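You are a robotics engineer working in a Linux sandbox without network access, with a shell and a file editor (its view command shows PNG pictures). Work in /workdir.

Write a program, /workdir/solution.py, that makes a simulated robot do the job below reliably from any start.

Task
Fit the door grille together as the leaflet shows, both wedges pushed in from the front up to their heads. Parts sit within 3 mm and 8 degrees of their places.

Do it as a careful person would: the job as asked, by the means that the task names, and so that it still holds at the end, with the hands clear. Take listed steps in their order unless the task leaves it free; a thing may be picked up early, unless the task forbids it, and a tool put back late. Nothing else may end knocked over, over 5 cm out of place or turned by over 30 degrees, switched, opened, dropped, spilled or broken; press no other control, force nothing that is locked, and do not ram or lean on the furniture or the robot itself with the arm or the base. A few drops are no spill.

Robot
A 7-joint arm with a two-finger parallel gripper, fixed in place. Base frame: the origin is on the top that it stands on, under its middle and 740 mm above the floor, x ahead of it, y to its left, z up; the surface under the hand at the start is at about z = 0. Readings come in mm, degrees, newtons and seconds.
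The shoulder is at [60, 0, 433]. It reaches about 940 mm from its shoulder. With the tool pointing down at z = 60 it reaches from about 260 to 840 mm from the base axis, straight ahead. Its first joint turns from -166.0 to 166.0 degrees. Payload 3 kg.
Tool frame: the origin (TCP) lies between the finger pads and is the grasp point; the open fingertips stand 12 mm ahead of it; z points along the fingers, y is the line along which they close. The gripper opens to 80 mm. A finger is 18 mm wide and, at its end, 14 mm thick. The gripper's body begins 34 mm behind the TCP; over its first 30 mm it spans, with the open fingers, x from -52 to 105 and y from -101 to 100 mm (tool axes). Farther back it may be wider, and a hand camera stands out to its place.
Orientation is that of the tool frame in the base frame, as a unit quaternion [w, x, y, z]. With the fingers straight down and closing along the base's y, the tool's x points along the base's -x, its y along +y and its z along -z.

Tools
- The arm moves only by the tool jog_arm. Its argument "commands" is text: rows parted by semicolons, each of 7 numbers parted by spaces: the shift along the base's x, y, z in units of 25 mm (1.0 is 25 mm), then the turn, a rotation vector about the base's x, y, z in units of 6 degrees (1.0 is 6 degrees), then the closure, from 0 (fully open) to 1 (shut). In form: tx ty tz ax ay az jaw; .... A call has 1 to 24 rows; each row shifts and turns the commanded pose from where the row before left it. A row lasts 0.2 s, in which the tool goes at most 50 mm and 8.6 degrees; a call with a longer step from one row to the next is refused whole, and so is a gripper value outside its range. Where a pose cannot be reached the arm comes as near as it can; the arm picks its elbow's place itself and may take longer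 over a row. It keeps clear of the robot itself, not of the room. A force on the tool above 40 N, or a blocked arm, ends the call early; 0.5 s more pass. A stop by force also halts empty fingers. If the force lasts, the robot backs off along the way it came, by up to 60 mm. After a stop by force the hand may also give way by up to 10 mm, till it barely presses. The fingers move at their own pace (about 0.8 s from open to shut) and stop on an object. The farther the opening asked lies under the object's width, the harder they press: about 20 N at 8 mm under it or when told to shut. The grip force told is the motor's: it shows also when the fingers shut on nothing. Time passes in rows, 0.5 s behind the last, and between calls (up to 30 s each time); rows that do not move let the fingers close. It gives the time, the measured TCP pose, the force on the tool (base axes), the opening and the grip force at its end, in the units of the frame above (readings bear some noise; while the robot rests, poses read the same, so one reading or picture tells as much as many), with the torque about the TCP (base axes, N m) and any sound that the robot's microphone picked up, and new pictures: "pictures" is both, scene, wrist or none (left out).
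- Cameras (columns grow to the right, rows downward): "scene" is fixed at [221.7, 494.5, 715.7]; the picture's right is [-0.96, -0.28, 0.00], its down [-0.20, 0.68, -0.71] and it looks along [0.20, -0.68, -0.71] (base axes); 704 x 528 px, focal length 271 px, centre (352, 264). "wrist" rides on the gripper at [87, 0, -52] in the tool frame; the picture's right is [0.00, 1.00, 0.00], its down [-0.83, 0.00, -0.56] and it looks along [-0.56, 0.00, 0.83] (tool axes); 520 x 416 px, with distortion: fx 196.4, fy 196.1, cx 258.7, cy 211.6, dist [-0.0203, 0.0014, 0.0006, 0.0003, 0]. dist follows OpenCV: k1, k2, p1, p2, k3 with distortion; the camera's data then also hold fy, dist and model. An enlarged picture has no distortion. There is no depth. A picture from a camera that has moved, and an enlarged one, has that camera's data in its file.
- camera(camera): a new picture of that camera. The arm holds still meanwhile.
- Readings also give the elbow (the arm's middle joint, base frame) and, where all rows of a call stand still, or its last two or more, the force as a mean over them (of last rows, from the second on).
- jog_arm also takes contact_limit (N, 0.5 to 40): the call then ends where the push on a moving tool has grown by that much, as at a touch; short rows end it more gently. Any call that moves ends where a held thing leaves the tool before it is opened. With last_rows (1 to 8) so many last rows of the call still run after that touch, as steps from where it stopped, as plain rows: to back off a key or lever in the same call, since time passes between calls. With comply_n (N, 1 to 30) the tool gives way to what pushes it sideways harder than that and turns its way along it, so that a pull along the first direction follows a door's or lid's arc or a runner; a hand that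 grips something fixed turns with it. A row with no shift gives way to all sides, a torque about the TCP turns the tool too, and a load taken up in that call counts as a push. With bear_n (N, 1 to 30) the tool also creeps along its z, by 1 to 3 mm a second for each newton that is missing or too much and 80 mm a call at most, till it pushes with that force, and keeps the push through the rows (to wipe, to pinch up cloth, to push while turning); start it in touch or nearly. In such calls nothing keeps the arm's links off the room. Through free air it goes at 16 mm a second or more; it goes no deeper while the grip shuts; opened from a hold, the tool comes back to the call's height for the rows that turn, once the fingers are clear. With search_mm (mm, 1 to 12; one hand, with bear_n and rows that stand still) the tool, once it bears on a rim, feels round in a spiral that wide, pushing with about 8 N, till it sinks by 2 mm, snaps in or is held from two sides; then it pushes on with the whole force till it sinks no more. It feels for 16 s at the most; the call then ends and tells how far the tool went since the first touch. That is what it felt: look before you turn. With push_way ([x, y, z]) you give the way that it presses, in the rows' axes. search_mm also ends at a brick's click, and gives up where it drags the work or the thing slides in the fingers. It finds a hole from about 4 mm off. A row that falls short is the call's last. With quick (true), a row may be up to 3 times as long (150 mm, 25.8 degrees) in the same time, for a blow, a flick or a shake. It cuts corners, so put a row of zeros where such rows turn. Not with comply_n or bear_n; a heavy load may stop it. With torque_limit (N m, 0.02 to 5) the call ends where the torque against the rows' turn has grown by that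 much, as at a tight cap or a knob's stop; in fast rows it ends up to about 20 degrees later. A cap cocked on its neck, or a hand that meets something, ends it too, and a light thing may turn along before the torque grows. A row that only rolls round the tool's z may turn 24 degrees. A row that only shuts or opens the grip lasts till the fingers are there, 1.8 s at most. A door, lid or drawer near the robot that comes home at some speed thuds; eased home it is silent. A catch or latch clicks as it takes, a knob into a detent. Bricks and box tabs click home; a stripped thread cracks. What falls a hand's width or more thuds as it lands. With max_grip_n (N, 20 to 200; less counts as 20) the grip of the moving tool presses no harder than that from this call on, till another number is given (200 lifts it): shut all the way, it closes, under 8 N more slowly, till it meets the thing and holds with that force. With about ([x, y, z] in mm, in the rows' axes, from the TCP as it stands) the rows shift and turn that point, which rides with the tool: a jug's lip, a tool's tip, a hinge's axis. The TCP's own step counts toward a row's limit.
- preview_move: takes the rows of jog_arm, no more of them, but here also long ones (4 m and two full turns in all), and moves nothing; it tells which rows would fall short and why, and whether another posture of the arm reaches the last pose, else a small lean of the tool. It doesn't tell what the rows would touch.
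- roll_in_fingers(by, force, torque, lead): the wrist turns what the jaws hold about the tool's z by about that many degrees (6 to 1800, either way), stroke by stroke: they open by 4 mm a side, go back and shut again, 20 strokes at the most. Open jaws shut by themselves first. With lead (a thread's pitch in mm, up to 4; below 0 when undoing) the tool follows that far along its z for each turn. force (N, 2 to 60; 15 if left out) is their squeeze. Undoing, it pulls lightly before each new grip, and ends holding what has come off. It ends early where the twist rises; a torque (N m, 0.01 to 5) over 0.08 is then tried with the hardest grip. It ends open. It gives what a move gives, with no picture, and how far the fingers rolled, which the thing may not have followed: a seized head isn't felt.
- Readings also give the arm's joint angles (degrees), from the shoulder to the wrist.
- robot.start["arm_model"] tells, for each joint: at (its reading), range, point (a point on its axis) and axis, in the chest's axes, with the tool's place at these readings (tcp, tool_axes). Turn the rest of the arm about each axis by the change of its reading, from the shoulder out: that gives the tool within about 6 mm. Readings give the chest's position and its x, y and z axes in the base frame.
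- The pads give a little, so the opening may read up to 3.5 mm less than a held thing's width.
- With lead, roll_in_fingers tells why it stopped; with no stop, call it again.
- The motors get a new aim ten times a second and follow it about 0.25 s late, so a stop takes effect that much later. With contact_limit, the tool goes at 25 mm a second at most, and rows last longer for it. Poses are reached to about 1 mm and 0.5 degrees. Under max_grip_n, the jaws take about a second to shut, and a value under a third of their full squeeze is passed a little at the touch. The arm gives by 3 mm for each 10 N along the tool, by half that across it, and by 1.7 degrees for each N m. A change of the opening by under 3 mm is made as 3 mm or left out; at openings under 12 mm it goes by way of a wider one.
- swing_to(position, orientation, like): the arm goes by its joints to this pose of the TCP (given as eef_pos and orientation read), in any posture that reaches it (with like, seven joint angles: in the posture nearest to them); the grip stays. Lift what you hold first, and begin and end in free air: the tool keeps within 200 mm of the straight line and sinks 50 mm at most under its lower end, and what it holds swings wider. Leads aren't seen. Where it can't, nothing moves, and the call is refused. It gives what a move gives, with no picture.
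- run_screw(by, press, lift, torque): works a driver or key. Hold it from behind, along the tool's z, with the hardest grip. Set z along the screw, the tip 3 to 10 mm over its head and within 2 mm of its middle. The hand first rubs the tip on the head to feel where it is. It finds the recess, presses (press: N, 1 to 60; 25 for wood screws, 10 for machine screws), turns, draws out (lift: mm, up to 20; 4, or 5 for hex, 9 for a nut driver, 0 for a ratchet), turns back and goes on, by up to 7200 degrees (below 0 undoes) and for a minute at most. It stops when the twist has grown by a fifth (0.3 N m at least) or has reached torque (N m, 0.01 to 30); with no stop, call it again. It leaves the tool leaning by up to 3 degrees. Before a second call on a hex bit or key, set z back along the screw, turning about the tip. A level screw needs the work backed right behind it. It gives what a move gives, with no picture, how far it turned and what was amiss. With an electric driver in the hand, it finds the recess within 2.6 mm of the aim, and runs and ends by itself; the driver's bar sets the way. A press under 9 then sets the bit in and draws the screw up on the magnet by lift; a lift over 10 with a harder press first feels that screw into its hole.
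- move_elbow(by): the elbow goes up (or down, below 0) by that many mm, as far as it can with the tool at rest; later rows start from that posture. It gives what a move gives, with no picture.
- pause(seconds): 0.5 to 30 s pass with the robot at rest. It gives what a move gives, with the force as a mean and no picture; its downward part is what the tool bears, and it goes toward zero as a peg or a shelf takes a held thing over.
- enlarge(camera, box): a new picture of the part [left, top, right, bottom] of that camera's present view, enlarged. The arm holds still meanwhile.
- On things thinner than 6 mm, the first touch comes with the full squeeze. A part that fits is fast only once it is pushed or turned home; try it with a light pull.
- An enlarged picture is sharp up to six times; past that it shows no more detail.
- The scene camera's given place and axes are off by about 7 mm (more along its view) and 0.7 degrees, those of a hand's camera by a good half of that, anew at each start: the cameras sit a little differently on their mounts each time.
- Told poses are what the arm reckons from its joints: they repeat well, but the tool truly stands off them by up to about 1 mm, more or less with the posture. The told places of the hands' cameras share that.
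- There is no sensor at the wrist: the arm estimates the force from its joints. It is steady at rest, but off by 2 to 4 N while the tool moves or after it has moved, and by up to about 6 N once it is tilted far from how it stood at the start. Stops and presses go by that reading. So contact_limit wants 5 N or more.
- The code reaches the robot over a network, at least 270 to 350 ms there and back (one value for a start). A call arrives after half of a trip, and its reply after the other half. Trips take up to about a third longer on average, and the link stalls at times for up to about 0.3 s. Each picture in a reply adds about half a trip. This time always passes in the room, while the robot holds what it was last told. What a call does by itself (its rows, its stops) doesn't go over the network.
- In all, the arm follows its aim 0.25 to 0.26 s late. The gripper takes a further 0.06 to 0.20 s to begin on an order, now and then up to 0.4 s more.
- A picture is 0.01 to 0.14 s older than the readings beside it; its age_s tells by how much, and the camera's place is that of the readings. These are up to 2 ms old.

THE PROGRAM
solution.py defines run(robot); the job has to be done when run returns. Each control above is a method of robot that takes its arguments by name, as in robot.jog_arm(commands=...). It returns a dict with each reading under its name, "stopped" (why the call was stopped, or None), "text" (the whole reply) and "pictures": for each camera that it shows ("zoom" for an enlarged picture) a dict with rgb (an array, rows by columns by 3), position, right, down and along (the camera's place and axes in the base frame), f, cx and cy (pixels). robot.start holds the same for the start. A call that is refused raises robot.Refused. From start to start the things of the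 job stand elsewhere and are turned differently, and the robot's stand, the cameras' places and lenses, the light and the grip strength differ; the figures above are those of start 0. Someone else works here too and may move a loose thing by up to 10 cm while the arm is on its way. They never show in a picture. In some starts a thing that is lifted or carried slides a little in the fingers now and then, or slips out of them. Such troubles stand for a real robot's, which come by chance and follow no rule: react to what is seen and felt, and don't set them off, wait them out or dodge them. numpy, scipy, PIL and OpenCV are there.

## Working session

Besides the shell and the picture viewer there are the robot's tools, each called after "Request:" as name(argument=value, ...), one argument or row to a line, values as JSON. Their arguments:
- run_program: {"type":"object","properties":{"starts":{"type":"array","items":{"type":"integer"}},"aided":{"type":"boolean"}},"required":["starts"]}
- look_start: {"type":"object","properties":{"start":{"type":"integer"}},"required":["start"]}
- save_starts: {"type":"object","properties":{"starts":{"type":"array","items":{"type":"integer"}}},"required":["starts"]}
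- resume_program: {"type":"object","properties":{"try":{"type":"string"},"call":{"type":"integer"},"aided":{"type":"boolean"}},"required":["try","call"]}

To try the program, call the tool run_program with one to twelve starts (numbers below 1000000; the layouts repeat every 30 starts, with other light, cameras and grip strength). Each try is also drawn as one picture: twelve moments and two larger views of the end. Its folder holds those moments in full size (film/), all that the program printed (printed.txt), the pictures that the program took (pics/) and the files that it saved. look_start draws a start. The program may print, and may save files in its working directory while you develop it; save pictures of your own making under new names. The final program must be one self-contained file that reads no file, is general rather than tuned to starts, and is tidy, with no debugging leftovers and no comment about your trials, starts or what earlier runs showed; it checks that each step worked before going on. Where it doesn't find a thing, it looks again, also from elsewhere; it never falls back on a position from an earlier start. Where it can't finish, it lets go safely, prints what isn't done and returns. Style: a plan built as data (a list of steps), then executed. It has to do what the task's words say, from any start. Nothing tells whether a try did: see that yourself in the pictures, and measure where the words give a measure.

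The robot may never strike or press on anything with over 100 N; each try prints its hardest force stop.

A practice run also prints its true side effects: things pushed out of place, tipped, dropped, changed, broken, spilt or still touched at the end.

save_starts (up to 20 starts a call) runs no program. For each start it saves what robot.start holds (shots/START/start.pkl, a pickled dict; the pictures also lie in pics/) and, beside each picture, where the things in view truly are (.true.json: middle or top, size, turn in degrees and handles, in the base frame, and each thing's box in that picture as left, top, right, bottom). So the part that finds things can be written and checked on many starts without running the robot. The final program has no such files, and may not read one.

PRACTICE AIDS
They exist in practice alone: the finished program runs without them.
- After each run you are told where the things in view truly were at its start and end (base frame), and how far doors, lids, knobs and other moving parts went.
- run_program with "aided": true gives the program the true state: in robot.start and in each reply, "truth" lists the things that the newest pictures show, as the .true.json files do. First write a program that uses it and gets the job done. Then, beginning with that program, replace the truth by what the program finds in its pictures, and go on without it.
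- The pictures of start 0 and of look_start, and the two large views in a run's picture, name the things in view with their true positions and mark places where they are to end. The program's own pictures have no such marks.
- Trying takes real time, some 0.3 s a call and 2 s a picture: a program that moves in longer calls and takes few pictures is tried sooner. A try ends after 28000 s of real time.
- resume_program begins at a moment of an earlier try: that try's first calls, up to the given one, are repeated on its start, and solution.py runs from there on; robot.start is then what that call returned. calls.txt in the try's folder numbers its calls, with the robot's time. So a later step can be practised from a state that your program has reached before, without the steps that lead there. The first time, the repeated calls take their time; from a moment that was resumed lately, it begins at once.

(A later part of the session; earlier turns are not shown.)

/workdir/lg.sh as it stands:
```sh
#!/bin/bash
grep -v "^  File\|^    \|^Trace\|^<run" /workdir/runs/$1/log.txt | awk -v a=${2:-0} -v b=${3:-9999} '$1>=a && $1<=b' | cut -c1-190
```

View /workdir/pics/t.png

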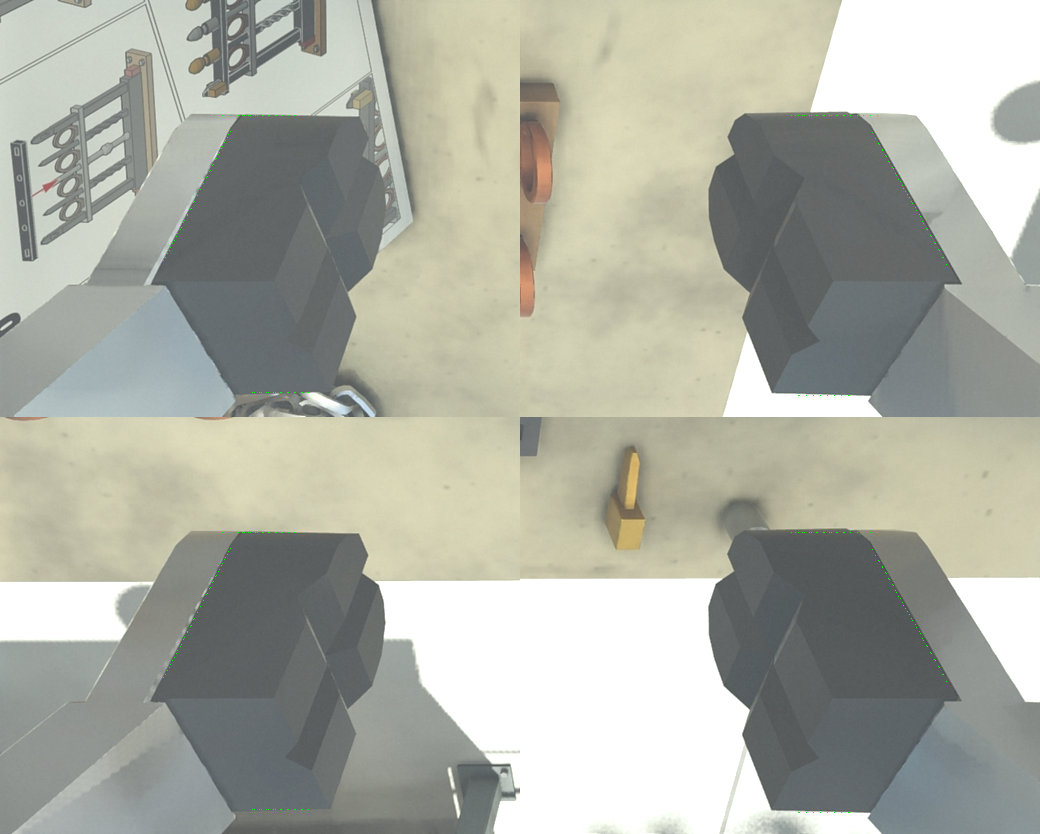

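Request:
run_program(
  starts=[1,2,3,4,5,6,7,8,9,11,12,13],
  aided=true,
)

```text
start 1: the program did not end by itself; ended at 232 s after 84 calls; force stops 0; side effects: none; picture: runs/025_start1/film.png
truly, at the start (base frame, mm): twisted picket middle [815.0, 10.0, 95.0], turned 180.0 degrees; ball finial middle [235.0, -68.0, 21.0], turned 138.0 degrees; beaded picket middle [705.0, 10.0, 95.0], turned -180.0 degrees; bud finial middle [524.0, -90.0, 22.0], turned 32.0 degrees; twisted picket middle [760.0, 10.0, 95.0], turned 180.0 degrees; ball finial middle [366.0, -68.0, 21.0], turned -97.0 degrees; copper ring middle [790.0, 170.0, 29.0], turned 180.0 degrees; copper ring middle [790.0, 110.0, 29.0], turned 180.0 degrees; copper ring middle [710.0, 170.0, 29.0], turned 180.0 degrees; copper ring middle [710.0, 110.0, 29.0], turned 180.0 degrees; slotted rail middle [447.0, 146.0, 16.0], turned 175.0 degrees; cap rail middle [470.0, 207.0, 16.0], turned 180.0 degrees; brass wedge middle [281.0, 209.0, 10.0], turned 151.0 degrees; brass wedge middle [276.0, 60.0, 10.0], turned 164.0 degrees; leaflet middle [444.0, -260.0, 133.0], turned 178.0 degrees
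truly, at the end (base frame, mm): twisted picket middle [520.0, 45.0, 99.0], turned -179.0 degrees; ball finial middle [235.0, -68.0, 21.0], turned 138.0 degrees; beaded picket middle [705.0, 10.0, 95.0], turned -180.0 degrees; bud finial middle [524.0, -90.0, 22.0], turned 32.0 degrees; twisted picket middle [760.0, 10.0, 95.0], turned 180.0 degrees; ball finial middle [366.0, -68.0, 21.0], turned -97.0 degrees; copper ring middle [790.0, 170.0, 29.0], turned 180.0 degrees; copper ring middle [790.0, 110.0, 29.0], turned 180.0 degrees; copper ring middle [710.0, 170.0, 29.0], turned 180.0 degrees; copper ring middle [710.0, 110.0, 29.0], turned 180.0 degrees; slotted rail middle [410.0, 285.0, 4.0], turned 180.0 degrees; cap rail middle [470.0, 207.0, 16.0], turned 180.0 degrees; brass wedge middle [281.0, 209.0, 10.0], turned 151.0 degrees; brass wedge middle [276.0, 60.0, 10.0], turned 164.0 degrees; leaflet middle [444.0, -260.0, 133.0], turned 178.0 degrees

start 2: the simulator could not run this start; take another

start 3: the simulator could not run this start; take another

start 4: the simulator could not run this start; take another

start 5: the program ran to its end; ended at 49 s after 26 calls; force stops 0; side effects: none; picture: runs/025_start5/film.png
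truly, at the start (base frame, mm): twisted picket middle [442.0, -711.0, 95.0], turned 135.0 degrees; ball finial middle [150.0, -516.0, 21.0], turned -57.0 degrees; beaded picket middle [364.0, -633.0, 95.0], turned 135.0 degrees; bud finial middle [52.0, -292.0, 22.0], turned 74.0 degrees; twisted picket middle [403.0, -672.0, 95.0], turned 135.0 degrees; ball finial middle [192.0, -117.0, 21.0], turned -92.0 degrees; copper ring middle [537.0, -580.0, 29.0], turned 135.0 degrees; copper ring middle [495.0, -622.0, 29.0], turned 135.0 degrees; copper ring middle [481.0, -523.0, 29.0], turned 135.0 degrees; copper ring middle [438.0, -566.0, 29.0], turned 135.0 degrees; slotted rail middle [303.0, -387.0, 16.0], turned 139.0 degrees; cap rail middle [337.0, -327.0, 16.0], turned 135.0 degrees; brass wedge middle [161.0, -191.0, 10.0], turned 109.0 degrees; brass wedge middle [172.0, -77.0, 10.0], turned 144.0 degrees
truly, at the end (base frame, mm): twisted picket middle [442.0, -711.0, 95.0], turned 135.0 degrees; ball finial middle [150.0, -516.0, 21.0], turned -57.0 degrees; beaded picket middle [364.0, -633.0, 95.0], turned 135.0 degrees; bud finial middle [52.0, -292.0, 22.0], turned 74.0 degrees; twisted picket middle [403.0, -672.0, 95.0], turned 135.0 degrees; ball finial middle [192.0, -117.0, 21.0], turned -92.0 degrees; copper ring middle [537.0, -580.0, 29.0], turned 135.0 degrees; copper ring middle [495.0, -622.0, 29.0], turned 135.0 degrees; copper ring middle [481.0, -523.0, 29.0], turned 135.0 degrees; copper ring middle [438.0, -566.0, 29.0], turned 135.0 degrees; slotted rail middle [303.0, -387.0, 16.0], turned 139.0 degrees; cap rail middle [337.0, -327.0, 16.0], turned 135.0 degrees; brass wedge middle [161.0, -191.0, 10.0], turned 109.0 degrees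; brass wedge middle [172.0, -77.0, 10.0], turned 144.0 degrees; leaflet middle [21.0, -646.0, 133.0], turned 133.0 degrees
26 48s EXC Setback('the leaflet is not to be seen')
0 setbacks 0 fitted; t 48.5 cpu 7

start 6: the simulator could not run this start; take another

start 7: the simulator could not run this start; take another

start 8: the program ran to its end; ended at 54 s after 26 calls; force stops 0; side effects: none; picture: runs/025_start8/film.png
truly, at the start (base frame, mm): twisted picket middle [711.0, 442.0, 95.0], turned -135.0 degrees; ball finial middle [248.0, 360.0, 21.0], turned 134.0 degrees; beaded picket middle [633.0, 364.0, 95.0], turned -135.0 degrees; bud finial middle [438.0, 286.0, 22.0], turned 90.0 degrees; twisted picket middle [672.0, 403.0, 95.0], turned -135.0 degrees; ball finial middle [161.0, 267.0, 21.0], turned 139.0 degrees; copper ring middle [580.0, 537.0, 29.0], turned -135.0 degrees; copper ring middle [622.0, 495.0, 29.0], turned -135.0 degrees; copper ring middle [523.0, 481.0, 29.0], turned -135.0 degrees; copper ring middle [566.0, 438.0, 29.0], turned -135.0 degrees; slotted rail middle [372.0, 294.0, 16.0], turned -135.0 degrees; cap rail middle [327.0, 337.0, 16.0], turned -135.0 degrees; brass wedge middle [236.0, 106.0, 10.0], turned -140.0 degrees; brass wedge middle [271.0, 152.0, 10.0], turned -119.0 degrees
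truly, at the end (base frame, mm): twisted picket middle [711.0, 442.0, 95.0], turned -135.0 degrees; ball finial middle [248.0, 360.0, 21.0], turned 134.0 degrees; beaded picket middle [633.0, 364.0, 95.0], turned -135.0 degrees; bud finial middle [438.0, 286.0, 22.0], turned 90.0 degrees; twisted picket middle [672.0, 403.0, 95.0], turned -135.0 degrees; ball finial middle [161.0, 267.0, 21.0], turned 139.0 degrees; copper ring middle [580.0, 537.0, 29.0], turned -135.0 degrees; copper ring middle [622.0, 495.0, 29.0], turned -135.0 degrees; copper ring middle [523.0, 481.0, 29.0], turned -135.0 degrees; copper ring middle [566.0, 438.0, 29.0], turned -135.0 degrees; slotted rail middle [372.0, 294.0, 16.0], turned -135.0 degrees; cap rail middle [327.0, 337.0, 16.0], turned -135.0 degrees; brass wedge middle [236.0, 106.0, 10.0], turned -140.0 degrees; brass wedge middle [271.0, 152.0, 10.0], turned -119.0 degrees; leaflet middle [506.0, -7.0, 133.0], turned -125.0 degrees
26 53s EXC Setback('the leaflet is not to be seen')
0 setbacks 0 fitted; t 53.3 cpu 11

start 9: the program ran to its end; ended at 676 s after 172 calls; force stops 0; side effects: none; picture: runs/025_start9/film.png
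truly, at the start (base frame, mm): twisted picket middle [513.0, -640.0, 95.0], turned 135.0 degrees; ball finial middle [423.0, -154.0, 21.0], turned -145.0 degrees; beaded picket middle [435.0, -562.0, 95.0], turned 135.0 degrees; bud finial middle [277.0, -67.0, 22.0], turned -84.0 degrees; twisted picket middle [474.0, -601.0, 95.0], turned 135.0 degrees; ball finial middle [50.0, -277.0, 21.0], turned -30.0 degrees; copper ring middle [608.0, -509.0, 29.0], turned 135.0 degrees; copper ring middle [566.0, -551.0, 29.0], turned 135.0 degrees; copper ring middle [552.0, -452.0, 29.0], turned 135.0 degrees; copper ring middle [509.0, -495.0, 29.0], turned 135.0 degrees; slotted rail middle [353.0, -338.0, 10.0], turned 134.0 degrees; cap rail middle [408.0, -257.0, 16.0], turned 135.0 degrees; brass wedge middle [355.0, -127.0, 10.0], turned -12.0 degrees; brass wedge middle [207.0, -169.0, 10.0], turned 112.0 degrees; leaflet middle [21.0, -487.0, 133.0], turned 130.0 degrees
truly, at the end (base frame, mm): twisted picket middle [258.0, -336.0, 99.0], turned 135.0 degrees; ball finial middle [423.0, -154.0, 21.0], turned -145.0 degrees; beaded picket middle [294.0, -371.0, 99.0], turned 136.0 degrees; bud finial middle [277.0, -67.0, 22.0], turned -84.0 degrees; twisted picket middle [329.0, -406.0, 99.0], turned 136.0 degrees; ball finial middle [50.0, -277.0, 21.0], turned -30.0 degrees; copper ring middle [608.0, -509.0, 29.0], turned 135.0 degrees; copper ring middle [566.0, -551.0, 29.0], turned 135.0 degrees; copper ring middle [552.0, -452.0, 29.0], turned 135.0 degrees; copper ring middle [509.0, -495.0, 29.0], turned 135.0 degrees; slotted rail middle [312.0, -633.0, 12.0], turned -75.0 degrees; cap rail middle [408.0, -257.0, 16.0], turned 135.0 degrees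; brass wedge middle [355.0, -127.0, 10.0], turned -12.0 degrees; brass wedge middle [207.0, -169.0, 10.0], turned 112.0 degrees; chain middle [428.0, -908.0, 25.0], turned 144.0 degrees; leaflet middle [21.0, -487.0, 133.0], turned 130.0 degrees
172 674s EXC Setback('the slotted rail could not be fitted')
8 setbacks 3 fitted; t 674.2 cpu 270

start 11: the simulator could not run this start; take another

start 12: the program ran to its end; ended at 472 s after 96 calls; force stops 0; side effects: none; picture: runs/025_start12/film.png
truly, at the start (base frame, mm): twisted picket middle [765.0, -40.0, 95.0], turned 180.0 degrees; ball finial middle [276.0, -82.0, 21.0], turned -29.0 degrees; beaded picket middle [655.0, -40.0, 95.0], turned 180.0 degrees; bud finial middle [390.0, -53.0, 22.0], turned -164.0 degrees; twisted picket middle [710.0, -40.0, 95.0], turned 180.0 degrees; ball finial middle [253.0, 111.0, 21.0], turned 162.0 degrees; copper ring middle [740.0, 120.0, 29.0], turned 180.0 degrees; copper ring middle [740.0, 60.0, 29.0], turned 180.0 degrees; copper ring middle [660.0, 120.0, 29.0], turned 180.0 degrees; copper ring middle [660.0, 60.0, 29.0], turned 180.0 degrees; slotted rail middle [419.0, 79.0, 16.0], turned -179.0 degrees; cap rail middle [420.0, 157.0, 16.0], turned 180.0 degrees; brass wedge middle [209.0, 178.0, 10.0], turned 177.0 degrees; brass wedge middle [252.0, 173.0, 10.0], turned -141.0 degrees; leaflet middle [305.0, -265.0, 133.0], turned -167.0 degrees
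truly, at the end (base frame, mm): twisted picket middle [765.0, -40.0, 95.0], turned 180.0 degrees; ball finial middle [276.0, -82.0, 21.0], turned -29.0 degrees; beaded picket middle [655.0, -40.0, 95.0], turned 180.0 degrees; bud finial middle [390.0, -53.0, 22.0], turned -164.0 degrees; twisted picket middle [470.0, -5.0, 99.0], turned -179.0 degrees; ball finial middle [253.0, 111.0, 21.0], turned 162.0 degrees; copper ring middle [740.0, 120.0, 29.0], turned 180.0 degrees; copper ring middle [740.0, 60.0, 29.0], turned 180.0 degrees; copper ring middle [660.0, 120.0, 29.0], turned 180.0 degrees; copper ring middle [660.0, 60.0, 29.0], turned 180.0 degrees; slotted rail middle [661.0, -186.0, 4.0], turned 150.0 degrees; cap rail middle [420.0, 157.0, 16.0], turned 180.0 degrees; brass wedge middle [209.0, 178.0, 10.0], turned 177.0 degrees; brass wedge middle [252.0, 173.0, 10.0], turned -141.0 degrees; leaflet middle [305.0, -265.0, 133.0], turned -167.0 degrees
96 472s EXC Setback('the right twisted picket could not be fitted')
7 setbacks 1 fitted; t 471.8 cpu 419

start 13: the program did not end by itself; ended at 176 s after 65 calls; force stops 0; side effects: none; picture: runs/025_start13/film.png
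truly, at the start (base frame, mm): twisted picket middle [815.0, 10.0, 95.0], turned 180.0 degrees; ball finial middle [260.0, -120.0, 21.0], turned -140.0 degrees; beaded picket middle [705.0, 10.0, 95.0], turned -180.0 degrees; bud finial middle [295.0, 240.0, 22.0], turned -165.0 degrees; twisted picket middle [760.0, 10.0, 95.0], turned 180.0 degrees; ball finial middle [270.0, 2.0, 21.0], turned 145.0 degrees; copper ring middle [790.0, 170.0, 29.0], turned 180.0 degrees; copper ring middle [790.0, 110.0, 29.0], turned 180.0 degrees; copper ring middle [710.0, 170.0, 29.0], turned 180.0 degrees; copper ring middle [710.0, 110.0, 29.0], turned 180.0 degrees; slotted rail middle [497.0, 139.0, 16.0], turned -167.0 degrees; cap rail middle [470.0, 207.0, 16.0], turned 180.0 degrees; brass wedge middle [294.0, 152.0, 10.0], turned 167.0 degrees; brass wedge middle [203.0, 234.0, 10.0], turned -175.0 degrees
truly, at the end (base frame, mm): twisted picket middle [520.0, 45.0, 99.0], turned -179.0 degrees; ball finial middle [260.0, -120.0, 21.0], turned -140.0 degrees; beaded picket middle [705.0, 10.0, 95.0], turned -180.0 degrees; bud finial middle [295.0, 240.0, 22.0], turned -165.0 degrees; twisted picket middle [760.0, 10.0, 95.0], turned 180.0 degrees; ball finial middle [270.0, 2.0, 21.0], turned 145.0 degrees; copper ring middle [790.0, 170.0, 29.0], turned 180.0 degrees; copper ring middle [790.0, 110.0, 29.0], turned 180.0 degrees; copper ring middle [710.0, 170.0, 29.0], turned 180.0 degrees; copper ring middle [710.0, 110.0, 29.0], turned 180.0 degrees; slotted rail middle [497.0, 139.0, 16.0], turned -167.0 degrees; cap rail middle [470.0, 207.0, 16.0], turned 180.0 degrees; brass wedge middle [294.0, 152.0, 10.0], turned 167.0 degrees; brass wedge middle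 [203.0, 234.0, 10.0], turned -175.0 degrees; leaflet middle [538.0, -158.0, 133.0], turned 173.0 degrees
```

```bash
cd /workdir; ls runs | grep 025; for s in 1 13 2 3; do echo "== $s"; ls runs/025_start$s | tr '\n' ' ' | cut -c1-300; echo; tail -3 runs/025_start$s/printed.txt; tail -3 runs/025_start$s/log.txt; done; free -m; nproc; cat /sys/fs/cgroup/memory.max /sys/fs/cgroup/memory.events /sys/fs/cgroup/memory.peak 2>/dev/null; df -h /workdir | tail -1; du -sh runs
```

```text
025_start1
025_start11
025_start12
025_start13
025_start2
025_start3
025_start4
025_start5
025_start6
025_start7
025_start8
025_start9
== 1
calls.txt film film.png log.txt o038_000.jpg o040_001.jpg o046_002.jpg o046_003.jpg o055_004.jpg o055_005.jpg o060_006.jpg o060_007.jpg o065_008.jpg o065_009.jpg o075_010.jpg o075_011.jpg o079_012.jpg o079_013.jpg pics printed.txt solution.py state00.pkl 

79 217s  sight 0.49 free 0.49 [-0.3 0 -0.2] hand [-0.6 0.1 0 -0.3] base [0 0.6 0.3] TRUE [-0.4 1.1 1.4] tilt 0/0
80 226s   stop: row 17: the force on the tool changed by as much  [-0.1 -1.2 1.4]
80 226s  pressed [0.4 -0.2 0.5 0.5 -0.1 0.2] F [-0.1 -1.2 1.4]
== 13
calls.txt film film.png log.txt o036_000.jpg o038_001.jpg o041_002.jpg o046_003.jpg o046_004.jpg o056_005.jpg o056_006.jpg o060_007.jpg o060_008.jpg o065_009.jpg o065_010.jpg pics printed.txt solution.py state00.pkl state01.pkl 

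61 172s  pressed [-1.1 0.5 0 -0.2 0.1 -0.6] F [-0.1 1.7 1.9]
65 175s  look_over 1.4 0.50 TRUE [1.1 -0.5 2.5] tilt 0/0
65 175s STEP right twisted picket
== 2
log.txt o049_000.jpg o051_001.jpg o053_002.jpg o055_003.jpg o061_004.jpg o061_005.jpg o073_006.jpg o073_007.jpg o078_008.jpg o083_009.jpg o083_010.jpg o093_011.jpg o093_012.jpg o097_013.jpg o097_014.jpg o102_015.jpg o102_016.jpg o105_017.jpg o105_018.jpg o115_019.jpg o115_020.jpg o119_021.jpg o119_0

171 525s  find ['slotte'] []
171 525s  find ['slotte'] [('slotte', array([ 196., -267.,    9.]))]
173 539s  confirm slotted rail True 0.23 [0.7 -0.2 0.4 -2.8 0.7 0] TRUE [-25 -5.9 2.8] tilt 90/12
== 3
log.txt o041_000.jpg o047_001.jpg o053_002.jpg o053_003.jpg o062_004.jpg o062_005.jpg o067_006.jpg o067_007.jpg pics printed.txt solution.py state00.pkl 

57 243s  width 27.9
62 252s  sight 0.57 free 0.66 [-0.3 1.2 0.3] hand [1.2 -0.2 0 -0.3] TRUE [-0.1 3.2 1.6] tilt 1/0
67 262s  confirm cap rail True 0.62 [-0.2 0.3 0 0 -0.1 -0.2] TRUE [-0.1 3.3 1.3] tilt 0/0
               total        used        free      shared  buff/cache   available
Mem:            3984         371        3532          13         302        3613
Swap:              0           0           0
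2
/dev/vda        252G  2.3G   79G   3% /
751M	runs
```

```bash
cd /workdir && for s in 9 12; do echo == $s; ./lg.sh 025_start$s | grep -v stop: | cut -c1-170; done
```

```text
== 9
29 61s REFUSED swing_to it found no way there; nothing moved
42 90s STEP left twisted picket
42 90s TAKE slotted rail [354 -338 9.0] cost 11.9 tilt 2 makeshift to [315 -631]
48 131s  confirm slotted rail True 0.65 [0.2 -0.2 1.3 -0.3 0.1 -0.1] TRUE [-1.0 0.5 0.3] tilt 32/33
52 139s  width 8.0
60 158s  confirm slotted rail False 0.12 [0 0 0 0 0 0] TRUE [-2.6 -2.0 9.3] tilt 90/0
60 158s !! left twisted picket: it did not stay where it was set down
63 169s  find ['slotte'] [('slotte', array([ 310., -619.,    9.]))]
63 169s TAKE twisted picket [475 -600 94] cost 0.8 tilt 0 
67 173s  confirm twisted picket True 0.50 [-0.2 0.3 0 -0.2 -0.4 0] TRUE [-0.8 0.4 1.3] tilt 0/0
71 186s  width 9.7
77 204s  sight 0.49 free 0.52 [-1.2 1.5 -0.4] hand [0.1 -0.1 0 -0.1] base [-0.2 1.0 0.2] TRUE [-1.1 1.6 1.9] tilt 1/0
81 213s  sight 0.50 free 0.52 [-1.0 1.2 -0.2] hand [0.2 0 0 -0.1] base [-0.1 1.0 0.1] TRUE [-0.7 1.3 1.5] tilt 1/0
82 222s  pressed [-0.1 0.1 -0.1 -0.2 -0.2 0.4] F [-1.3 1.3 1.7]
86 256s  look_over 1.1 0.47 TRUE [-0.5 0.9 1.3] tilt 0/0
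86 256s STEP right twisted picket
86 256s TAKE twisted picket [514 -640 94] cost 0.8 tilt 1 
89 269s  confirm twisted picket True 0.47 [1.6 -0.1 0 -0.1 -0.1 0] TRUE [-0.5 -1.0 1.4] tilt 0/0
93 281s  width 9.9
99 292s  sight 0.48 free 0.49 [-0.8 0.9 -0.3] hand [0.1 -0.1 0 -0.1] base [0.2 -1.8 0] TRUE [-0.5 -1.3 0.8] tilt 0/0
103 300s  sight 0.43 free 0.44 [-0.9 1.1 -0.2] hand [0.1 -0.1 0 -0.1] base [0.1 -1.5 0] TRUE [-0.2 -0.6 1.3] tilt 0/0
104 308s  pressed [0.2 0.2 0.5 -0.1 -0.2 0] F [-1.3 1.0 6.5]
108 322s  look_over 1.2 0.41 TRUE [-1.2 -0.5 1.4] tilt 0/0
108 322s STEP beaded picket
108 322s TAKE beaded picket [436 -562 94] cost 0.9 tilt 1 
112 396s  confirm beaded picket True 0.47 [1.0 0.7 0 -0.1 -0.1 0] TRUE [0 -0.3 1.4] tilt 0/0
116 407s  width 9.7
122 417s  sight 0.61 free 0.62 [-1.0 1.4 -0.5] hand [0.2 -0.1 0 -0.2] base [0.5 0.4 -0.2] TRUE [0.2 0.5 2.0] tilt 1/0
126 425s  sight 0.63 free 0.62 [-1.4 1.6 -0.3] hand [0.2 -0.1 0 -0.2] base [0.8 0.5 -0.1] TRUE [-0.2 0.3 1.5] tilt 1/0
127 432s  pressed [0 0 0 -0.5 -0.1 -0.1] F [-0.1 0.6 0.9]
131 436s  look_over 1.5 0.59 TRUE [0.2 -0.6 1.3] tilt 0/0
131 436s STEP slotted rail
131 436s TAKE slotted rail [310 -619 9.0] cost 7.9 tilt 0 makeshift to [315 -631]
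136 454s  confirm slotted rail False 0.11 [0 0 0 0 0 0] TRUE [1.7 -14 2.5] tilt 90/36
136 454s !! slotted rail: it is no longer where it was
139 461s  find ['slotte'] [('slotte', array([ 314., -633.,   10.]))]
139 461s TAKE slotted rail [314 -633 10] cost 6.4 tilt 1 makeshift to [355 -611]
142 478s  confirm slotted rail False 0.12 [0 0 0 0 0 0] TRUE [-2.4 -0.4 2.5] tilt 90/34
142 478s !! slotted rail: it is no longer where it was
145 490s  find ['slotte'] [('slotte', array([ 316., -639.,   10.]))]
145 490s TAKE slotted rail [316 -639 10] cost 6.6 tilt 2 makeshift to [355 -611]
148 513s  confirm slotted rail False 0.11 [0 0 0 0 0 0] TRUE [-4.2 6.4 2.3] tilt 90/34
148 513s !! slotted rail: it is no longer where it was
151 526s  find ['slotte'] [('slotte', array([ 314., -632.,   10.]))]
151 526s TAKE slotted rail [314 -632 10] cost 6.3 tilt 2 makeshift to [355 -611]
154 549s  confirm slotted rail False 0.13 [0 0 0 0 0 0] TRUE [-2.2 -0.5 2.3] tilt 90/34
154 549s !! slotted rail: it is no longer where it was
157 562s  find ['slotte'] [('slotte', array([ 320., -655.,    9.]))]
157 562s TAKE slotted rail [320 -655 9.0] cost 8.6 tilt 3 makeshift to [355 -611]
160 587s  confirm slotted rail False 0.11 [0 0 0 0 0 0] TRUE [-8.3 22 3.1] tilt 90/33
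160 587s !! slotted rail: it is no longer where it was
163 600s  find ['slotte'] [('slotte', array([ 314., -630.,   10.]))]
163 600s TAKE slotted rail [314 -630 10] cost 6.4 tilt 2 makeshift to [335 -631]
166 621s  confirm slotted rail False 0.13 [0 0 0 0 0 0] TRUE [-1.7 -2.6 2.3] tilt 90/34
166 621s !! slotted rail: it is no longer where it was
169 658s  find ['slotte'] [('slotte', array([ 319., -648.,   10.]))]
169 658s TAKE slotted rail [319 -648 10] cost 6.5 tilt 2 makeshift to [355 -611]
172 674s  confirm slotted rail False 0.11 [0 0 0 0 0 0] TRUE [-6.8 15 2.3] tilt 90/34
172 674s !! slotted rail: it is no longer where it was
172 674s EXC Setback('the slotted rail could not be fitted')
== 12
31 61s REFUSED swing_to it found no way there; nothing moved
42 81s  confirm twisted picket False 0.00 [0 0 0 0 0 0] TRUE [869 101 1.6] tilt 0/0
46 127s STEP left twisted picket
46 127s TAKE slotted rail [418 78 14] cost 6.1 tilt 0  to [659 -187]
51 165s  confirm slotted rail True 0.76 [0.4 -1.0 0 0 -0.3 -0.1] TRUE [1.2 0.4 1.6] tilt 0/0
55 177s  width 23.9
60 190s  sight 0.80 free 0.80 [0.2 1.4 0.3] hand [0.2 0 1.4 0.3] TRUE [1.3 0.9 0.5] tilt 0/0
65 201s  confirm slotted rail True 0.84 [-0.4 -0.1 0 0 -0.2 0.2] TRUE [1.5 1.0 1.5] tilt 0/0
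65 201s TAKE twisted picket [709 -41 93] cost 0.8 tilt 0 
71 248s  confirm twisted picket True 0.60 [0.1 0.2 0 0 0.4 0] TRUE [1.2 1.3 1.6] tilt 0/0
75 260s  width 9.6
81 269s  sight 0.55 free 0.56 [-0.3 0.5 0] hand [0.1 -0.1 0 0] base [0 -0.3 -0.1] TRUE [1.5 0.9 2.0] tilt 1/0
85 277s  sight 0.53 free 0.54 [-0.6 0.8 -0.1] hand [0.2 -0.1 0 0] base [0.1 -0.6 0.1] TRUE [1.6 1.1 1.4] tilt 0/0
86 284s  pressed [-0.9 -1.5 0.1 -0.3 -0.1 0] F [-0.1 -0.3 -0.1]
90 289s  look_over 1.1 0.55 TRUE [1.0 1.0 1.5] tilt 0/0
90 289s STEP right twisted picket
90 289s !! right twisted picket: there is no way to take it
91 314s !! right twisted picket: there is no way to take it
92 346s !! right twisted picket: there is no way to take it
93 377s !! right twisted picket: there is no way to take it
94 407s !! right twisted picket: there is no way to take it
95 439s !! right twisted picket: there is no way to take it
96 472s !! right twisted picket: there is no way to take it
96 472s EXC Setback('the right twisted picket could not be fitted')
```

```bash
cd /workdir && dmesg 2>/dev/null | grep -i "oom\|killed" | tail -5; ps aux --sort=-rss | head -5 | cut -c1-200; cat dims.py | head -60; cat ortho.py | head -40
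```

```text
USER       PID %CPU %MEM    VSZ   RSS TTY      STAT START   TIME COMMAND
root         1  0.3  0.3  65676 13684 ?        S<Ll 18:07   1:16 /process_api --firecracker-init --addr 0.0.0.0:2024 --max-ws-buffer-size 32768 --block-local-connections --log-vsock-port 5002 --contro
agent    26274  0.0  0.1   7112  4232 ?        R    23:38   0:00 ps aux --sort=-rss
agent      444  0.0  0.0   6000  3408 ?        Ss   18:07   0:00 bash /dev/fd/3
from dev import *
WOOD=DARK=GREY=COPPER=BRASS=RED=0
def frame(d):
    s=Shape().box(d['pl'],d['pw'],0,d['ph'],WOOD).box(d['bl'],d['bw'],d['ph'],d['bh'],DARK)
    for k in (-1,1):
        x=k*d['px']
        s.box(d['rl'],d['rw'],d['ph'],d['rh'],RED,x=k*(d['bl']+d['rl'])/2)
        s.loft([rect(d['a1'],d['a1'],d['bh'],x),rect(d['a1'],d['a1'],d['z1'],x),rect(d['a2'],d['a2'],d['z1'],x),rect(d['a2'],d['a2'],d['z2'],x),
                rect(d['a3'],d['b3'],d['z2'],x),rect(d['a3'],d['b3'],d['z3'],x),rect(d['a4'],d['b4'],d['z4'],x)],DARK)
        for sg,w,z0,z1 in ((-1,'sw','s0','s1'),(1,'tw','t0','t1')):
            y=sg*d['b3']/2
            s.outline([(x-d[w]/2,y,d[z0]),(x+d[w]/2,y,d[z0]),(x+d[w]/2,y,d[z1]),(x-d[w]/2,y,d[z1])],sg*Y)
    for k in (-1,0,1): s.outline(circle(d['hd'],d['bh'],k*d['hx']),Z)
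    return s
FR=dict(pl=300,pw=70,ph=10,bl=236,bw=30,bh=34,px=102,rl=12,rw=24,rh=26,a1=18,z1=116,a2=14,z2=162,a3=14,b3=8,z3=190,a4=6,b4=3,z4=198,sw=6,s0=169,s1=182,tw=6,t0=172,t1=182,hd=11,hx=51)
def slotted(d):
    s=Shape().box(236,24,0,8,GREY)
    for k in (-1,1):
        s.outline(rect(d['qx'],d['qy'],8,k*d['px']),Z)
        for j in (0.5,1.5): s.outline(rect(d['sx'],d['sy'],8,k*j*d['hx']),Z)
    for k in (-1,0,1): s.outline(circle(d['hd'],8,k*d['hx']),Z)
    return s
SL=dict(qx=15.6,qy=15.6,px=102,sx=11.5,sy=7,hx=51,hd=11.5)
def cap(d):
    s=Shape().box(236,28,0,8,GREY)
    for k in (-1,1): s.outline(rect(d['qx'],d['qy'],8,k*d['px']),Z)
    for k in (-1,0,1): s.outline(circle(d['hd'],8,k*d['hx']),Z)
    return s
CP=dict(qx=15.6,qy=9.6,px=102,hx=51,hd=11.5)
def rack(d): return Shape().box(d['l'],d['w'],0,d['h'],WOOD)
RK=dict(l=150,w=36,h=30); TR=dict(l=120,w=96,h=14)
def beaded(d):
    return Shape().turned([(d['d1'],d['z0']),(d['d1'],d['z0']+4),(d['d2'],d['z1']),(d['d2'],d['z2']),(d['d3'],d['z3']),(d['d3'],d['z4']),(d['d2'],d['z5']),(d['d2'],d['z6']),(d['d1'],d['z7']),(d['d1'],d['z8']),(d['d4'],d['z8']),(d['d4'],d['z9']),(d['d5'],d['z10'])],GREY)
BD=dict(d1=16,z0=22,z1=31,d2=12,z2=51,d3=21,z3=58,z4=64,z5=71,z6=92,z7=96,z8=100,d4=10,z9=166,d5=3,z10=174)
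def twisted(d):
    return Shape().box(d['a'],d['a'],22,28,DARK).turned([(15,28),(15,94)],DARK,edged=False).box(d['a'],d['a'],94,d['z8'],DARK).turned([(d['d4'],d['z8']),(d['d4'],d['z9']),(d['d5'],d['z10'])],DARK)
TW=dict(a=11,z8=100,d4=10,z9=166,d5=3,z10=174)
def ring(d):
    at=shift(z=d['zc'])@turn(X,90)
    s=Shape().turned([(d['D']-2,-d['t']/2),(d['D'],-d['t']/2+1),(d['D'],d['t']/2-1),(d['D']-2,d['t']/2)],COPPER,at=at).box(d['fx'],d['fy'],d['f0'],d['f1'],COPPER)
    for k in (-1,1): s.outline(circle(d['d'],k*d['t']/2),k*Z,at)
    return s
RG=dict(zc=26.5,D=37,t=8,fx=18,fy=10,f0=7,f1=10,d=28)
def wedge(d):
    at=turn(X,-90)  # local z -> +y ; local y -> -z
    r=lambda w,z0,z1,y: rect(w,z1-z0,y,0,-(z0+z1)/2)
    return Shape().box(12,d['hl'],0,19,BRASS,y=-25+d['hl']/2).loft([r(d['w'],d['z0'],d['z1'],-25+d['hl']),r(d['w'],d['z0'],d['z2'],d['y2']),r(d['w3'],d['z3'],d['z4'],25)],BRASS,at=at)
WG=dict(hl=20,w=4.5,z0=0.3,z1=12,z2=8,y2=21,w3=2.5,z3=2,z4=6)
def bud(d): return Shape().turned([(d['d0'],0),(d['d0'],d['z0']),(d['d1'],d['z0']),(d['d2'],d['z2']),(d['d3'],d['z3']),(d['d4'],d['z4']),(d['d5'],d['z5']),(d['d6'],d['z6']),(d['d7'],44)],GREY)
BU=dict(d0=18,z0=18,d1=15,d2=10,z2=22,d3=16,z3=25,d4=19,z4=29,d5=16,z5=35,d6=10,z6=41,d7=3.5)
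def ball(d):
    a=np.radians(np.arange(-60,90,15))
    return Shape().turned([(d['d0'],0),(d['d0'],d['z0']),(d['d1'],d['z0'])]+[(d['D']*np.cos(t),d['zc']+d['D']/2*np.sin(t)) for t in a]+[(1,d['zc']+d['D']/2)],BRASS)
BA=dict(d0=18,z0=18,d1=15,D=22,zc=32)
def dimfit(items,views,mounts,reaches,dslack=1.0,others=()):
    things=[t for t,f,d in items]; free=[*things,*mounts]; col={id(x):6*i for i,x in enumerate(free)}; n=6*len(free)
    dcol={}; 
    for t,f,d in items:
        if id(d) not in dcol: dcol[id(d)]=(n,d,dict(d)); n+=len(d)
    org=[x.pose for x in free]
import json,cv2,numpy as np,sys
def load(f):
    j=json.load(open(f[:-4]+'.json')); j['rgb']=cv2.imread(f)[:,:,::-1].copy(); return j
def proj(j,P):
    R=np.array([j['right'],j['down'],j['along']]); q=(P-np.array(j['position']))@R.T
    x,y=q[...,0]/q[...,2],q[...,1]/q[...,2]
    if 'dist' in j:
        k1,k2,p1,p2,k3=j['dist']; r2=x*x+y*y; s=1+k1*r2+k2*r2*r2
        x,y=x*s+2*p1*x*y+p2*(r2+2*x*x),y*s+p1*(r2+2*y*y)+2*p2*x*y
    return j['f']*x+j['cx'],j.get('fy',j['f'])*y+j['cy']
def ortho(f,ax,val,ra,rb,s=6,g=10,gain=1.6):
    j=load(f) if isinstance(f,str) else f
    a=np.arange(ra[0],ra[1],1/s); b=np.arange(rb[1],rb[0],-1/s); A,B=np.meshgrid(a,b); V=np.full_like(A,val)
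    P=np.stack({'z':(A,B,V),'y':(A,V,B),'x':(V,A,B)}[ax],-1)
    u,v=proj(j,P); im=cv2.remap(j['rgb'][:,:,::-1].copy(),u.astype('f4'),v.astype('f4'),cv2.INTER_CUBIC)
    im=np.clip(255*(im/255.*gain)**0.8,0,255).astype('u1'); o=im.copy()
    for x in np.arange(np.ceil(ra[0]/g)*g,ra[1],g):
        X=int(round((x-ra[0])*s)); cv2.line(o,(X,0),(X,len(b)),(0,255,0),1); 
    for y in np.arange(np.ceil(rb[0]/g)*g,rb[1],g):
        Y=int(round((rb[1]-y)*s)); cv2.line(o,(0,Y),(len(a),Y),(0,255,0),1)
    im=cv2.addWeighted(im,0.75,o,0.25,0)
    for x in np.arange(np.ceil(ra[0]/g)*g,ra[1],g): cv2.putText(im,str(int(x)),(int((x-ra[0])*s)+1,10),0,0.38,(0,255,255))
    for y in np.arange(np.ceil(rb[0]/g)*g,rb[1],g): cv2.putText(im,str(int(y)),(1,int((rb[1]-y)*s)-1),0,0.38,(0,255,255))
    return im
def tile(ims,nc,out='pics/t.png'):
    H=max(i.shape[0] for i in ims); W=max(i.shape[1] for i in ims); T=[]
    for i in ims:
        t=np.zeros((H,W,3),'u1'); t[:i.shape[0],:i.shape[1]]=i; T.append(t)
    while len(T)%nc: T.append(np.zeros((H,W,3),'u1'))
    cv2.imwrite(out,np.vstack([np.hstack(T[i:i+nc]) for i in range(0,len(T),nc)]))
```

```bash
cd /workdir && for s in 2 3 4 6 7 11 1 13; do echo == $s; ./lg.sh 025_start$s | grep -v "stop:\|sight\|width\|pressed" | cut -c1-150 | head -22; done
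```

```text
== 2
29 52s REFUSED swing_to it found no way there; nothing moved
32 57s REFUSED swing_to it found no way there; nothing moved
49 126s  confirm cap rail True 0.75 [-0.8 0.7 0 -0.1 0.1 0.2] TRUE [-0.1 0.3 1.2] tilt 0/0
51 130s  confirm beaded picket True 0.58 [-0.5 1.2 0 0 -0.5 0] TRUE [-0.8 0.6 1.2] tilt 0/0
53 132s  confirm copper ring True 0.69 [-0.2 0.8 0 -1.0 -0.5 5.9] TRUE [-0.5 0.3 1.0] tilt 0/0
55 135s  confirm copper ring True 0.70 [1.0 1.4 0 -0.5 -1.0 -14] TRUE [-0.7 0.4 1.0] tilt 0/1
55 135s STEP left twisted picket
55 135s TAKE slotted rail [482 -88 9.0] cost 9.9 tilt 1 makeshift to [170 -275]
61 163s  confirm slotted rail True 0.64 [0.3 0 1.3 -2.2 0 0] TRUE [0.2 0.3 0.7] tilt 38/38
73 195s  confirm slotted rail False 0.06 [0 0 0 0 0 0] TRUE [0 1.7 9.2] tilt 90/0
73 195s !! left twisted picket: it did not stay where it was set down
76 202s  find ['slotte'] []
76 202s  find ['slotte'] []
76 202s  find ['slotte'] [('slotte', array([ 171., -272.,    9.]))]
78 210s  confirm slotted rail True 0.21 [-0.5 0.5 -0.4 5.0 -0.6 1.2] TRUE [0 -1.0 3.1] tilt 90/49
78 210s TAKE twisted picket [760 -190 94] cost 0.8 tilt 0 
83 223s  confirm twisted picket True 0.59 [0.3 -0.2 0 -0.4 -0.4 0] TRUE [0 0.1 1.2] tilt 0/0
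102 258s  look_over 0.9 0.52 TRUE [0 0.2 1.3] tilt 0/0
102 258s STEP right twisted picket
102 258s TAKE twisted picket [815 -189 94] cost 0.8 tilt 0 
105 273s  confirm twisted picket True 0.62 [1.1 0.4 0 -0.3 -0.7 0] TRUE [-0.3 0.2 1.2] tilt 0/0
124 367s  look_over 1.1 0.50 TRUE [0.3 -0.1 1.1] tilt 0/0
== 3
41 123s  confirm beaded picket False 0.00 [0 0 0 0 0 0] TRUE [-179 -246 85] tilt 0/91
47 162s  confirm beaded picket True 0.25 [2.9 3.0 0.5 1.1 -2.1 0] TRUE [-106 -239 84] tilt 0/87
47 162s STEP left twisted picket
47 162s TAKE cap rail [206 -472 15] cost 5.5 tilt 0  to [264 -452]
53 232s  confirm cap rail True 0.63 [2.4 -0.5 0 0 -0.1 0] TRUE [0.5 -0.5 1.3] tilt 0/0
67 262s  confirm cap rail True 0.62 [-0.2 0.3 0 0 -0.1 -0.2] TRUE [-0.1 3.3 1.3] tilt 0/0
== 4
38 103s  confirm ball finial True 0.55 [-0.6 0.3 0 -0.1 0 0] TRUE [-0.5 0.6 1.2] tilt 0/0
40 106s  confirm ball finial True 0.62 [0.2 1.3 0 0 0 0] TRUE [0.3 1.6 1.2] tilt 0/0
42 111s  confirm brass wedge True 0.38 [-0.6 -0.7 0 0 0 -1.2] TRUE [-1.0 1.5 1.8] tilt 0/0
42 111s STEP left twisted picket
42 111s TAKE slotted rail [450 -49 15] cost 5.6 tilt 0  to [110 -336]
46 135s  confirm slotted rail True 0.73 [0.5 0.3 0.1 0 -0.5 0] TRUE [0.5 0.8 1.2] tilt 0/0
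60 166s  confirm slotted rail True 0.63 [0.1 0.1 0.1 0 -0.4 0.1] TRUE [0 0.5 1.3] tilt 0/0
60 166s TAKE twisted picket [760 -190 94] cost 0.8 tilt 0 
61 173s !! left twisted picket: there is no free way
62 175s TAKE twisted picket [760 -190 94] cost 0.8 tilt 0 
62 175s !! left twisted picket: there is no free way
63 208s TAKE twisted picket [760 -190 94] cost 0.8 tilt 0 
63 208s !! left twisted picket: there is no free way
64 240s TAKE twisted picket [760 -190 94] cost 0.8 tilt 0 
64 240s !! left twisted picket: there is no free way
65 264s TAKE twisted picket [760 -190 94] cost 0.8 tilt 0 
65 264s !! left twisted picket: there is no free way
66 284s TAKE twisted picket [760 -190 94] cost 0.8 tilt 0 
== 6
29 55s REFUSED swing_to it found no way there; nothing moved
42 112s  confirm ball finial True 0.58 [-0.2 -0.1 0 0.1 -0.1 0] TRUE [-1.9 0 1.1] tilt 0/0
45 116s  confirm brass wedge True 0.50 [-1.5 0.3 0 -0.1 0.1 0.1] TRUE [-1.0 0.7 1.7] tilt 0/0
47 118s  confirm brass wedge True 0.32 [2.8 -1.8 0 0.1 0 -4.5] TRUE [-0.1 1.0 1.7] tilt 0/0
47 118s STEP left twisted picket
47 118s TAKE slotted rail [484 114 10] cost 9.6 tilt 1 makeshift to [650 265]
53 144s  confirm slotted rail True 0.69 [0.6 0.5 -0.4 1.2 -0.7 -0.8] TRUE [-0.1 1.0 0.6] tilt 42/38
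65 168s  confirm slotted rail False 0.08 [0 0 0 0 0 0] TRUE [-0.9 -0.1 9.2] tilt 90/0
65 168s !! left twisted picket: it did not stay where it was set down
68 175s  find ['slotte'] []
68 175s  find ['slotte'] [('slotte', array([660., 265.,  10.]))]
70 180s  confirm slotted rail True 0.55 [-1.9 1.8 0.2 11 0 -1.7] TRUE [-9.4 -1.0 1.5] tilt 90/57
70 180s TAKE twisted picket [759 10 94] cost 0.8 tilt 0 
74 190s  confirm twisted picket True 0.57 [-1.0 -0.6 0 -0.2 0.5 0] TRUE [0.6 -0.5 1.2] tilt 0/0
93 269s  look_over 1.4 0.50 TRUE [-0.1 -0.6 1.2] tilt 0/0
93 269s STEP right twisted picket
93 269s TAKE twisted picket [814 11 94] cost 0.8 tilt 0 
97 284s  confirm twisted picket True 0.58 [-1.1 0 0 0 0.4 0] TRUE [0.2 -0.6 1.2] tilt 0/0
116 394s  look_over 1.4 0.47 TRUE [-0.3 -0.8 1.1] tilt 0/0
116 394s STEP beaded picket
116 394s TAKE beaded picket [704 10 94] cost 0.9 tilt 0 
120 408s  confirm beaded picket True 0.64 [-0.8 -0.2 0 0.1 0.2 0] TRUE [0.3 -0.5 1.2] tilt 0/0
== 7
38 115s  confirm copper ring True 0.49 [-0.4 5.8 0 2.5 0.7 -4.7] TRUE [-1.5 1.8 0.9] tilt 0/2
40 119s  confirm ball finial True 0.54 [-0.8 0.1 0 0 0 0] TRUE [0.1 0.5 0.9] tilt 0/0
40 119s STEP left twisted picket
40 119s TAKE slotted rail [414 117 10] cost 9.6 tilt 1 makeshift to [411 266]
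45 142s  confirm slotted rail True 0.66 [0.3 0.3 1.4 -2.3 0 0] TRUE [-0.8 0.4 0] tilt 43/44
57 162s  confirm slotted rail False 0.07 [0 0 0 0 0 0] TRUE [-0.8 -0.6 9.1] tilt 90/0
57 162s !! left twisted picket: it did not stay where it was set down
60 169s  find ['slotte'] [('slotte', array([410., 271.,  15.]))]
60 169s TAKE ball finial [470 -10 20] cost 3.6 tilt 22  to [671 246]
64 184s  confirm ball finial True 0.69 [1.2 0.8 0 -0.2 0 0] TRUE [0.1 0.5 0.9] tilt 0/0
76 217s  confirm ball finial True 0.69 [-0.7 0.5 0 -0.2 -0.1 0] TRUE [-0.8 0.3 0.9] tilt 0/0
76 217s TAKE twisted picket [760 10 94] cost 0.8 tilt 0 
82 264s  confirm twisted picket True 0.56 [-0.1 -1.7 0 -0.5 0.4 0] TRUE [0.2 -0.7 1.1] tilt 0/0
101 310s  look_over 0.4 0.50 TRUE [0.1 -0.8 0.8] tilt 0/0
101 310s STEP right twisted picket
101 310s TAKE twisted picket [816 11 94] cost 0.8 tilt 1 
104 350s  confirm twisted picket True 0.54 [1.4 0.1 0 0.1 -0.1 0] TRUE [0.2 -0.7 1.1] tilt 0/0
123 390s  look_over 1.5 0.45 TRUE [0.2 -1.2 1.2] tilt 0/0
123 390s STEP beaded picket
123 390s TAKE beaded picket [705 11 94] cost 0.9 tilt 1 
127 400s  confirm beaded picket True 0.60 [0.4 0 0 0.1 0.2 0] TRUE [0.4 -0.8 1.1] tilt 0/0
133 418s !! beaded picket: it has left the fingers
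== 11
42 116s  confirm brass wedge True 0.83 [-0.4 -1.3 0 0 0 0.5] TRUE [0.2 0.8 2.1] tilt 0/0
46 144s STEP left twisted picket
46 144s TAKE slotted rail [276 -369 14] cost 6.3 tilt 0  to [-177 -323]
51 165s  confirm slotted rail True 0.52 [-0.7 -0.4 0.1 0 0.3 -0.1] TRUE [-0.7 0.7 1.5] tilt 0/0
65 194s  confirm slotted rail True 0.74 [-0.7 0.2 0.1 0 0.5 0] TRUE [-0.4 1.3 1.5] tilt 0/0
65 194s !! left twisted picket: there is no way to take it
66 228s !! left twisted picket: there is no way to take it
67 260s !! left twisted picket: there is no way to take it
68 283s !! left twisted picket: there is no way to take it
== 1
38 112s  confirm twisted picket True 0.51 [0.5 0.2 0 -0.4 -0.2 0] TRUE [-1.2 1.2 1.5] tilt 0/0
40 115s  confirm twisted picket True 0.52 [1.8 0.2 0 -0.2 -0.6 0] TRUE [-1.2 1.2 1.5] tilt 0/0
40 115s STEP left twisted picket
40 115s TAKE slotted rail [449 145 15] cost 6.5 tilt 0  to [411 285]
46 142s  confirm slotted rail True 0.40 [-0.4 0.3 0 0 -0.4 0] TRUE [-1.5 0.2 1.5] tilt 0/0
60 162s  confirm slotted rail True 0.40 [-0.4 0.6 0 0 -0.3 -0.3] TRUE [-0.5 -0.2 1.5] tilt 0/0
60 162s TAKE twisted picket [816 9.0 93] cost 0.8 tilt 0 
65 176s  confirm twisted picket True 0.56 [0.5 0.5 0 0.4 0.6 0] TRUE [0.2 1.1 1.5] tilt 0/0
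== 13
36 97s  confirm twisted picket True 0.56 [1.4 0.6 0 -0.2 -0.8 0] TRUE [0.1 0.2 2.6] tilt 0/0
38 100s  confirm beaded picket True 0.53 [-1.5 0 0 -0.6 0.1 0] TRUE [0 0.6 2.7] tilt 0/0
41 105s  confirm ball finial True 0.68 [0.6 -2.3 0 0 0 0] TRUE [0.8 0 2.5] tilt 0/0
41 105s STEP left twisted picket
41 105s TAKE twisted picket [815 10 92] cost 0.8 tilt 0 
46 140s  confirm twisted picket True 0.58 [-0.1 -0.3 0 0.3 0.8 0] TRUE [1.2 -0.5 2.6] tilt 0/0
65 175s  look_over 1.4 0.50 TRUE [1.1 -0.5 2.5] tilt 0/0
65 175s STEP right twisted picket
```

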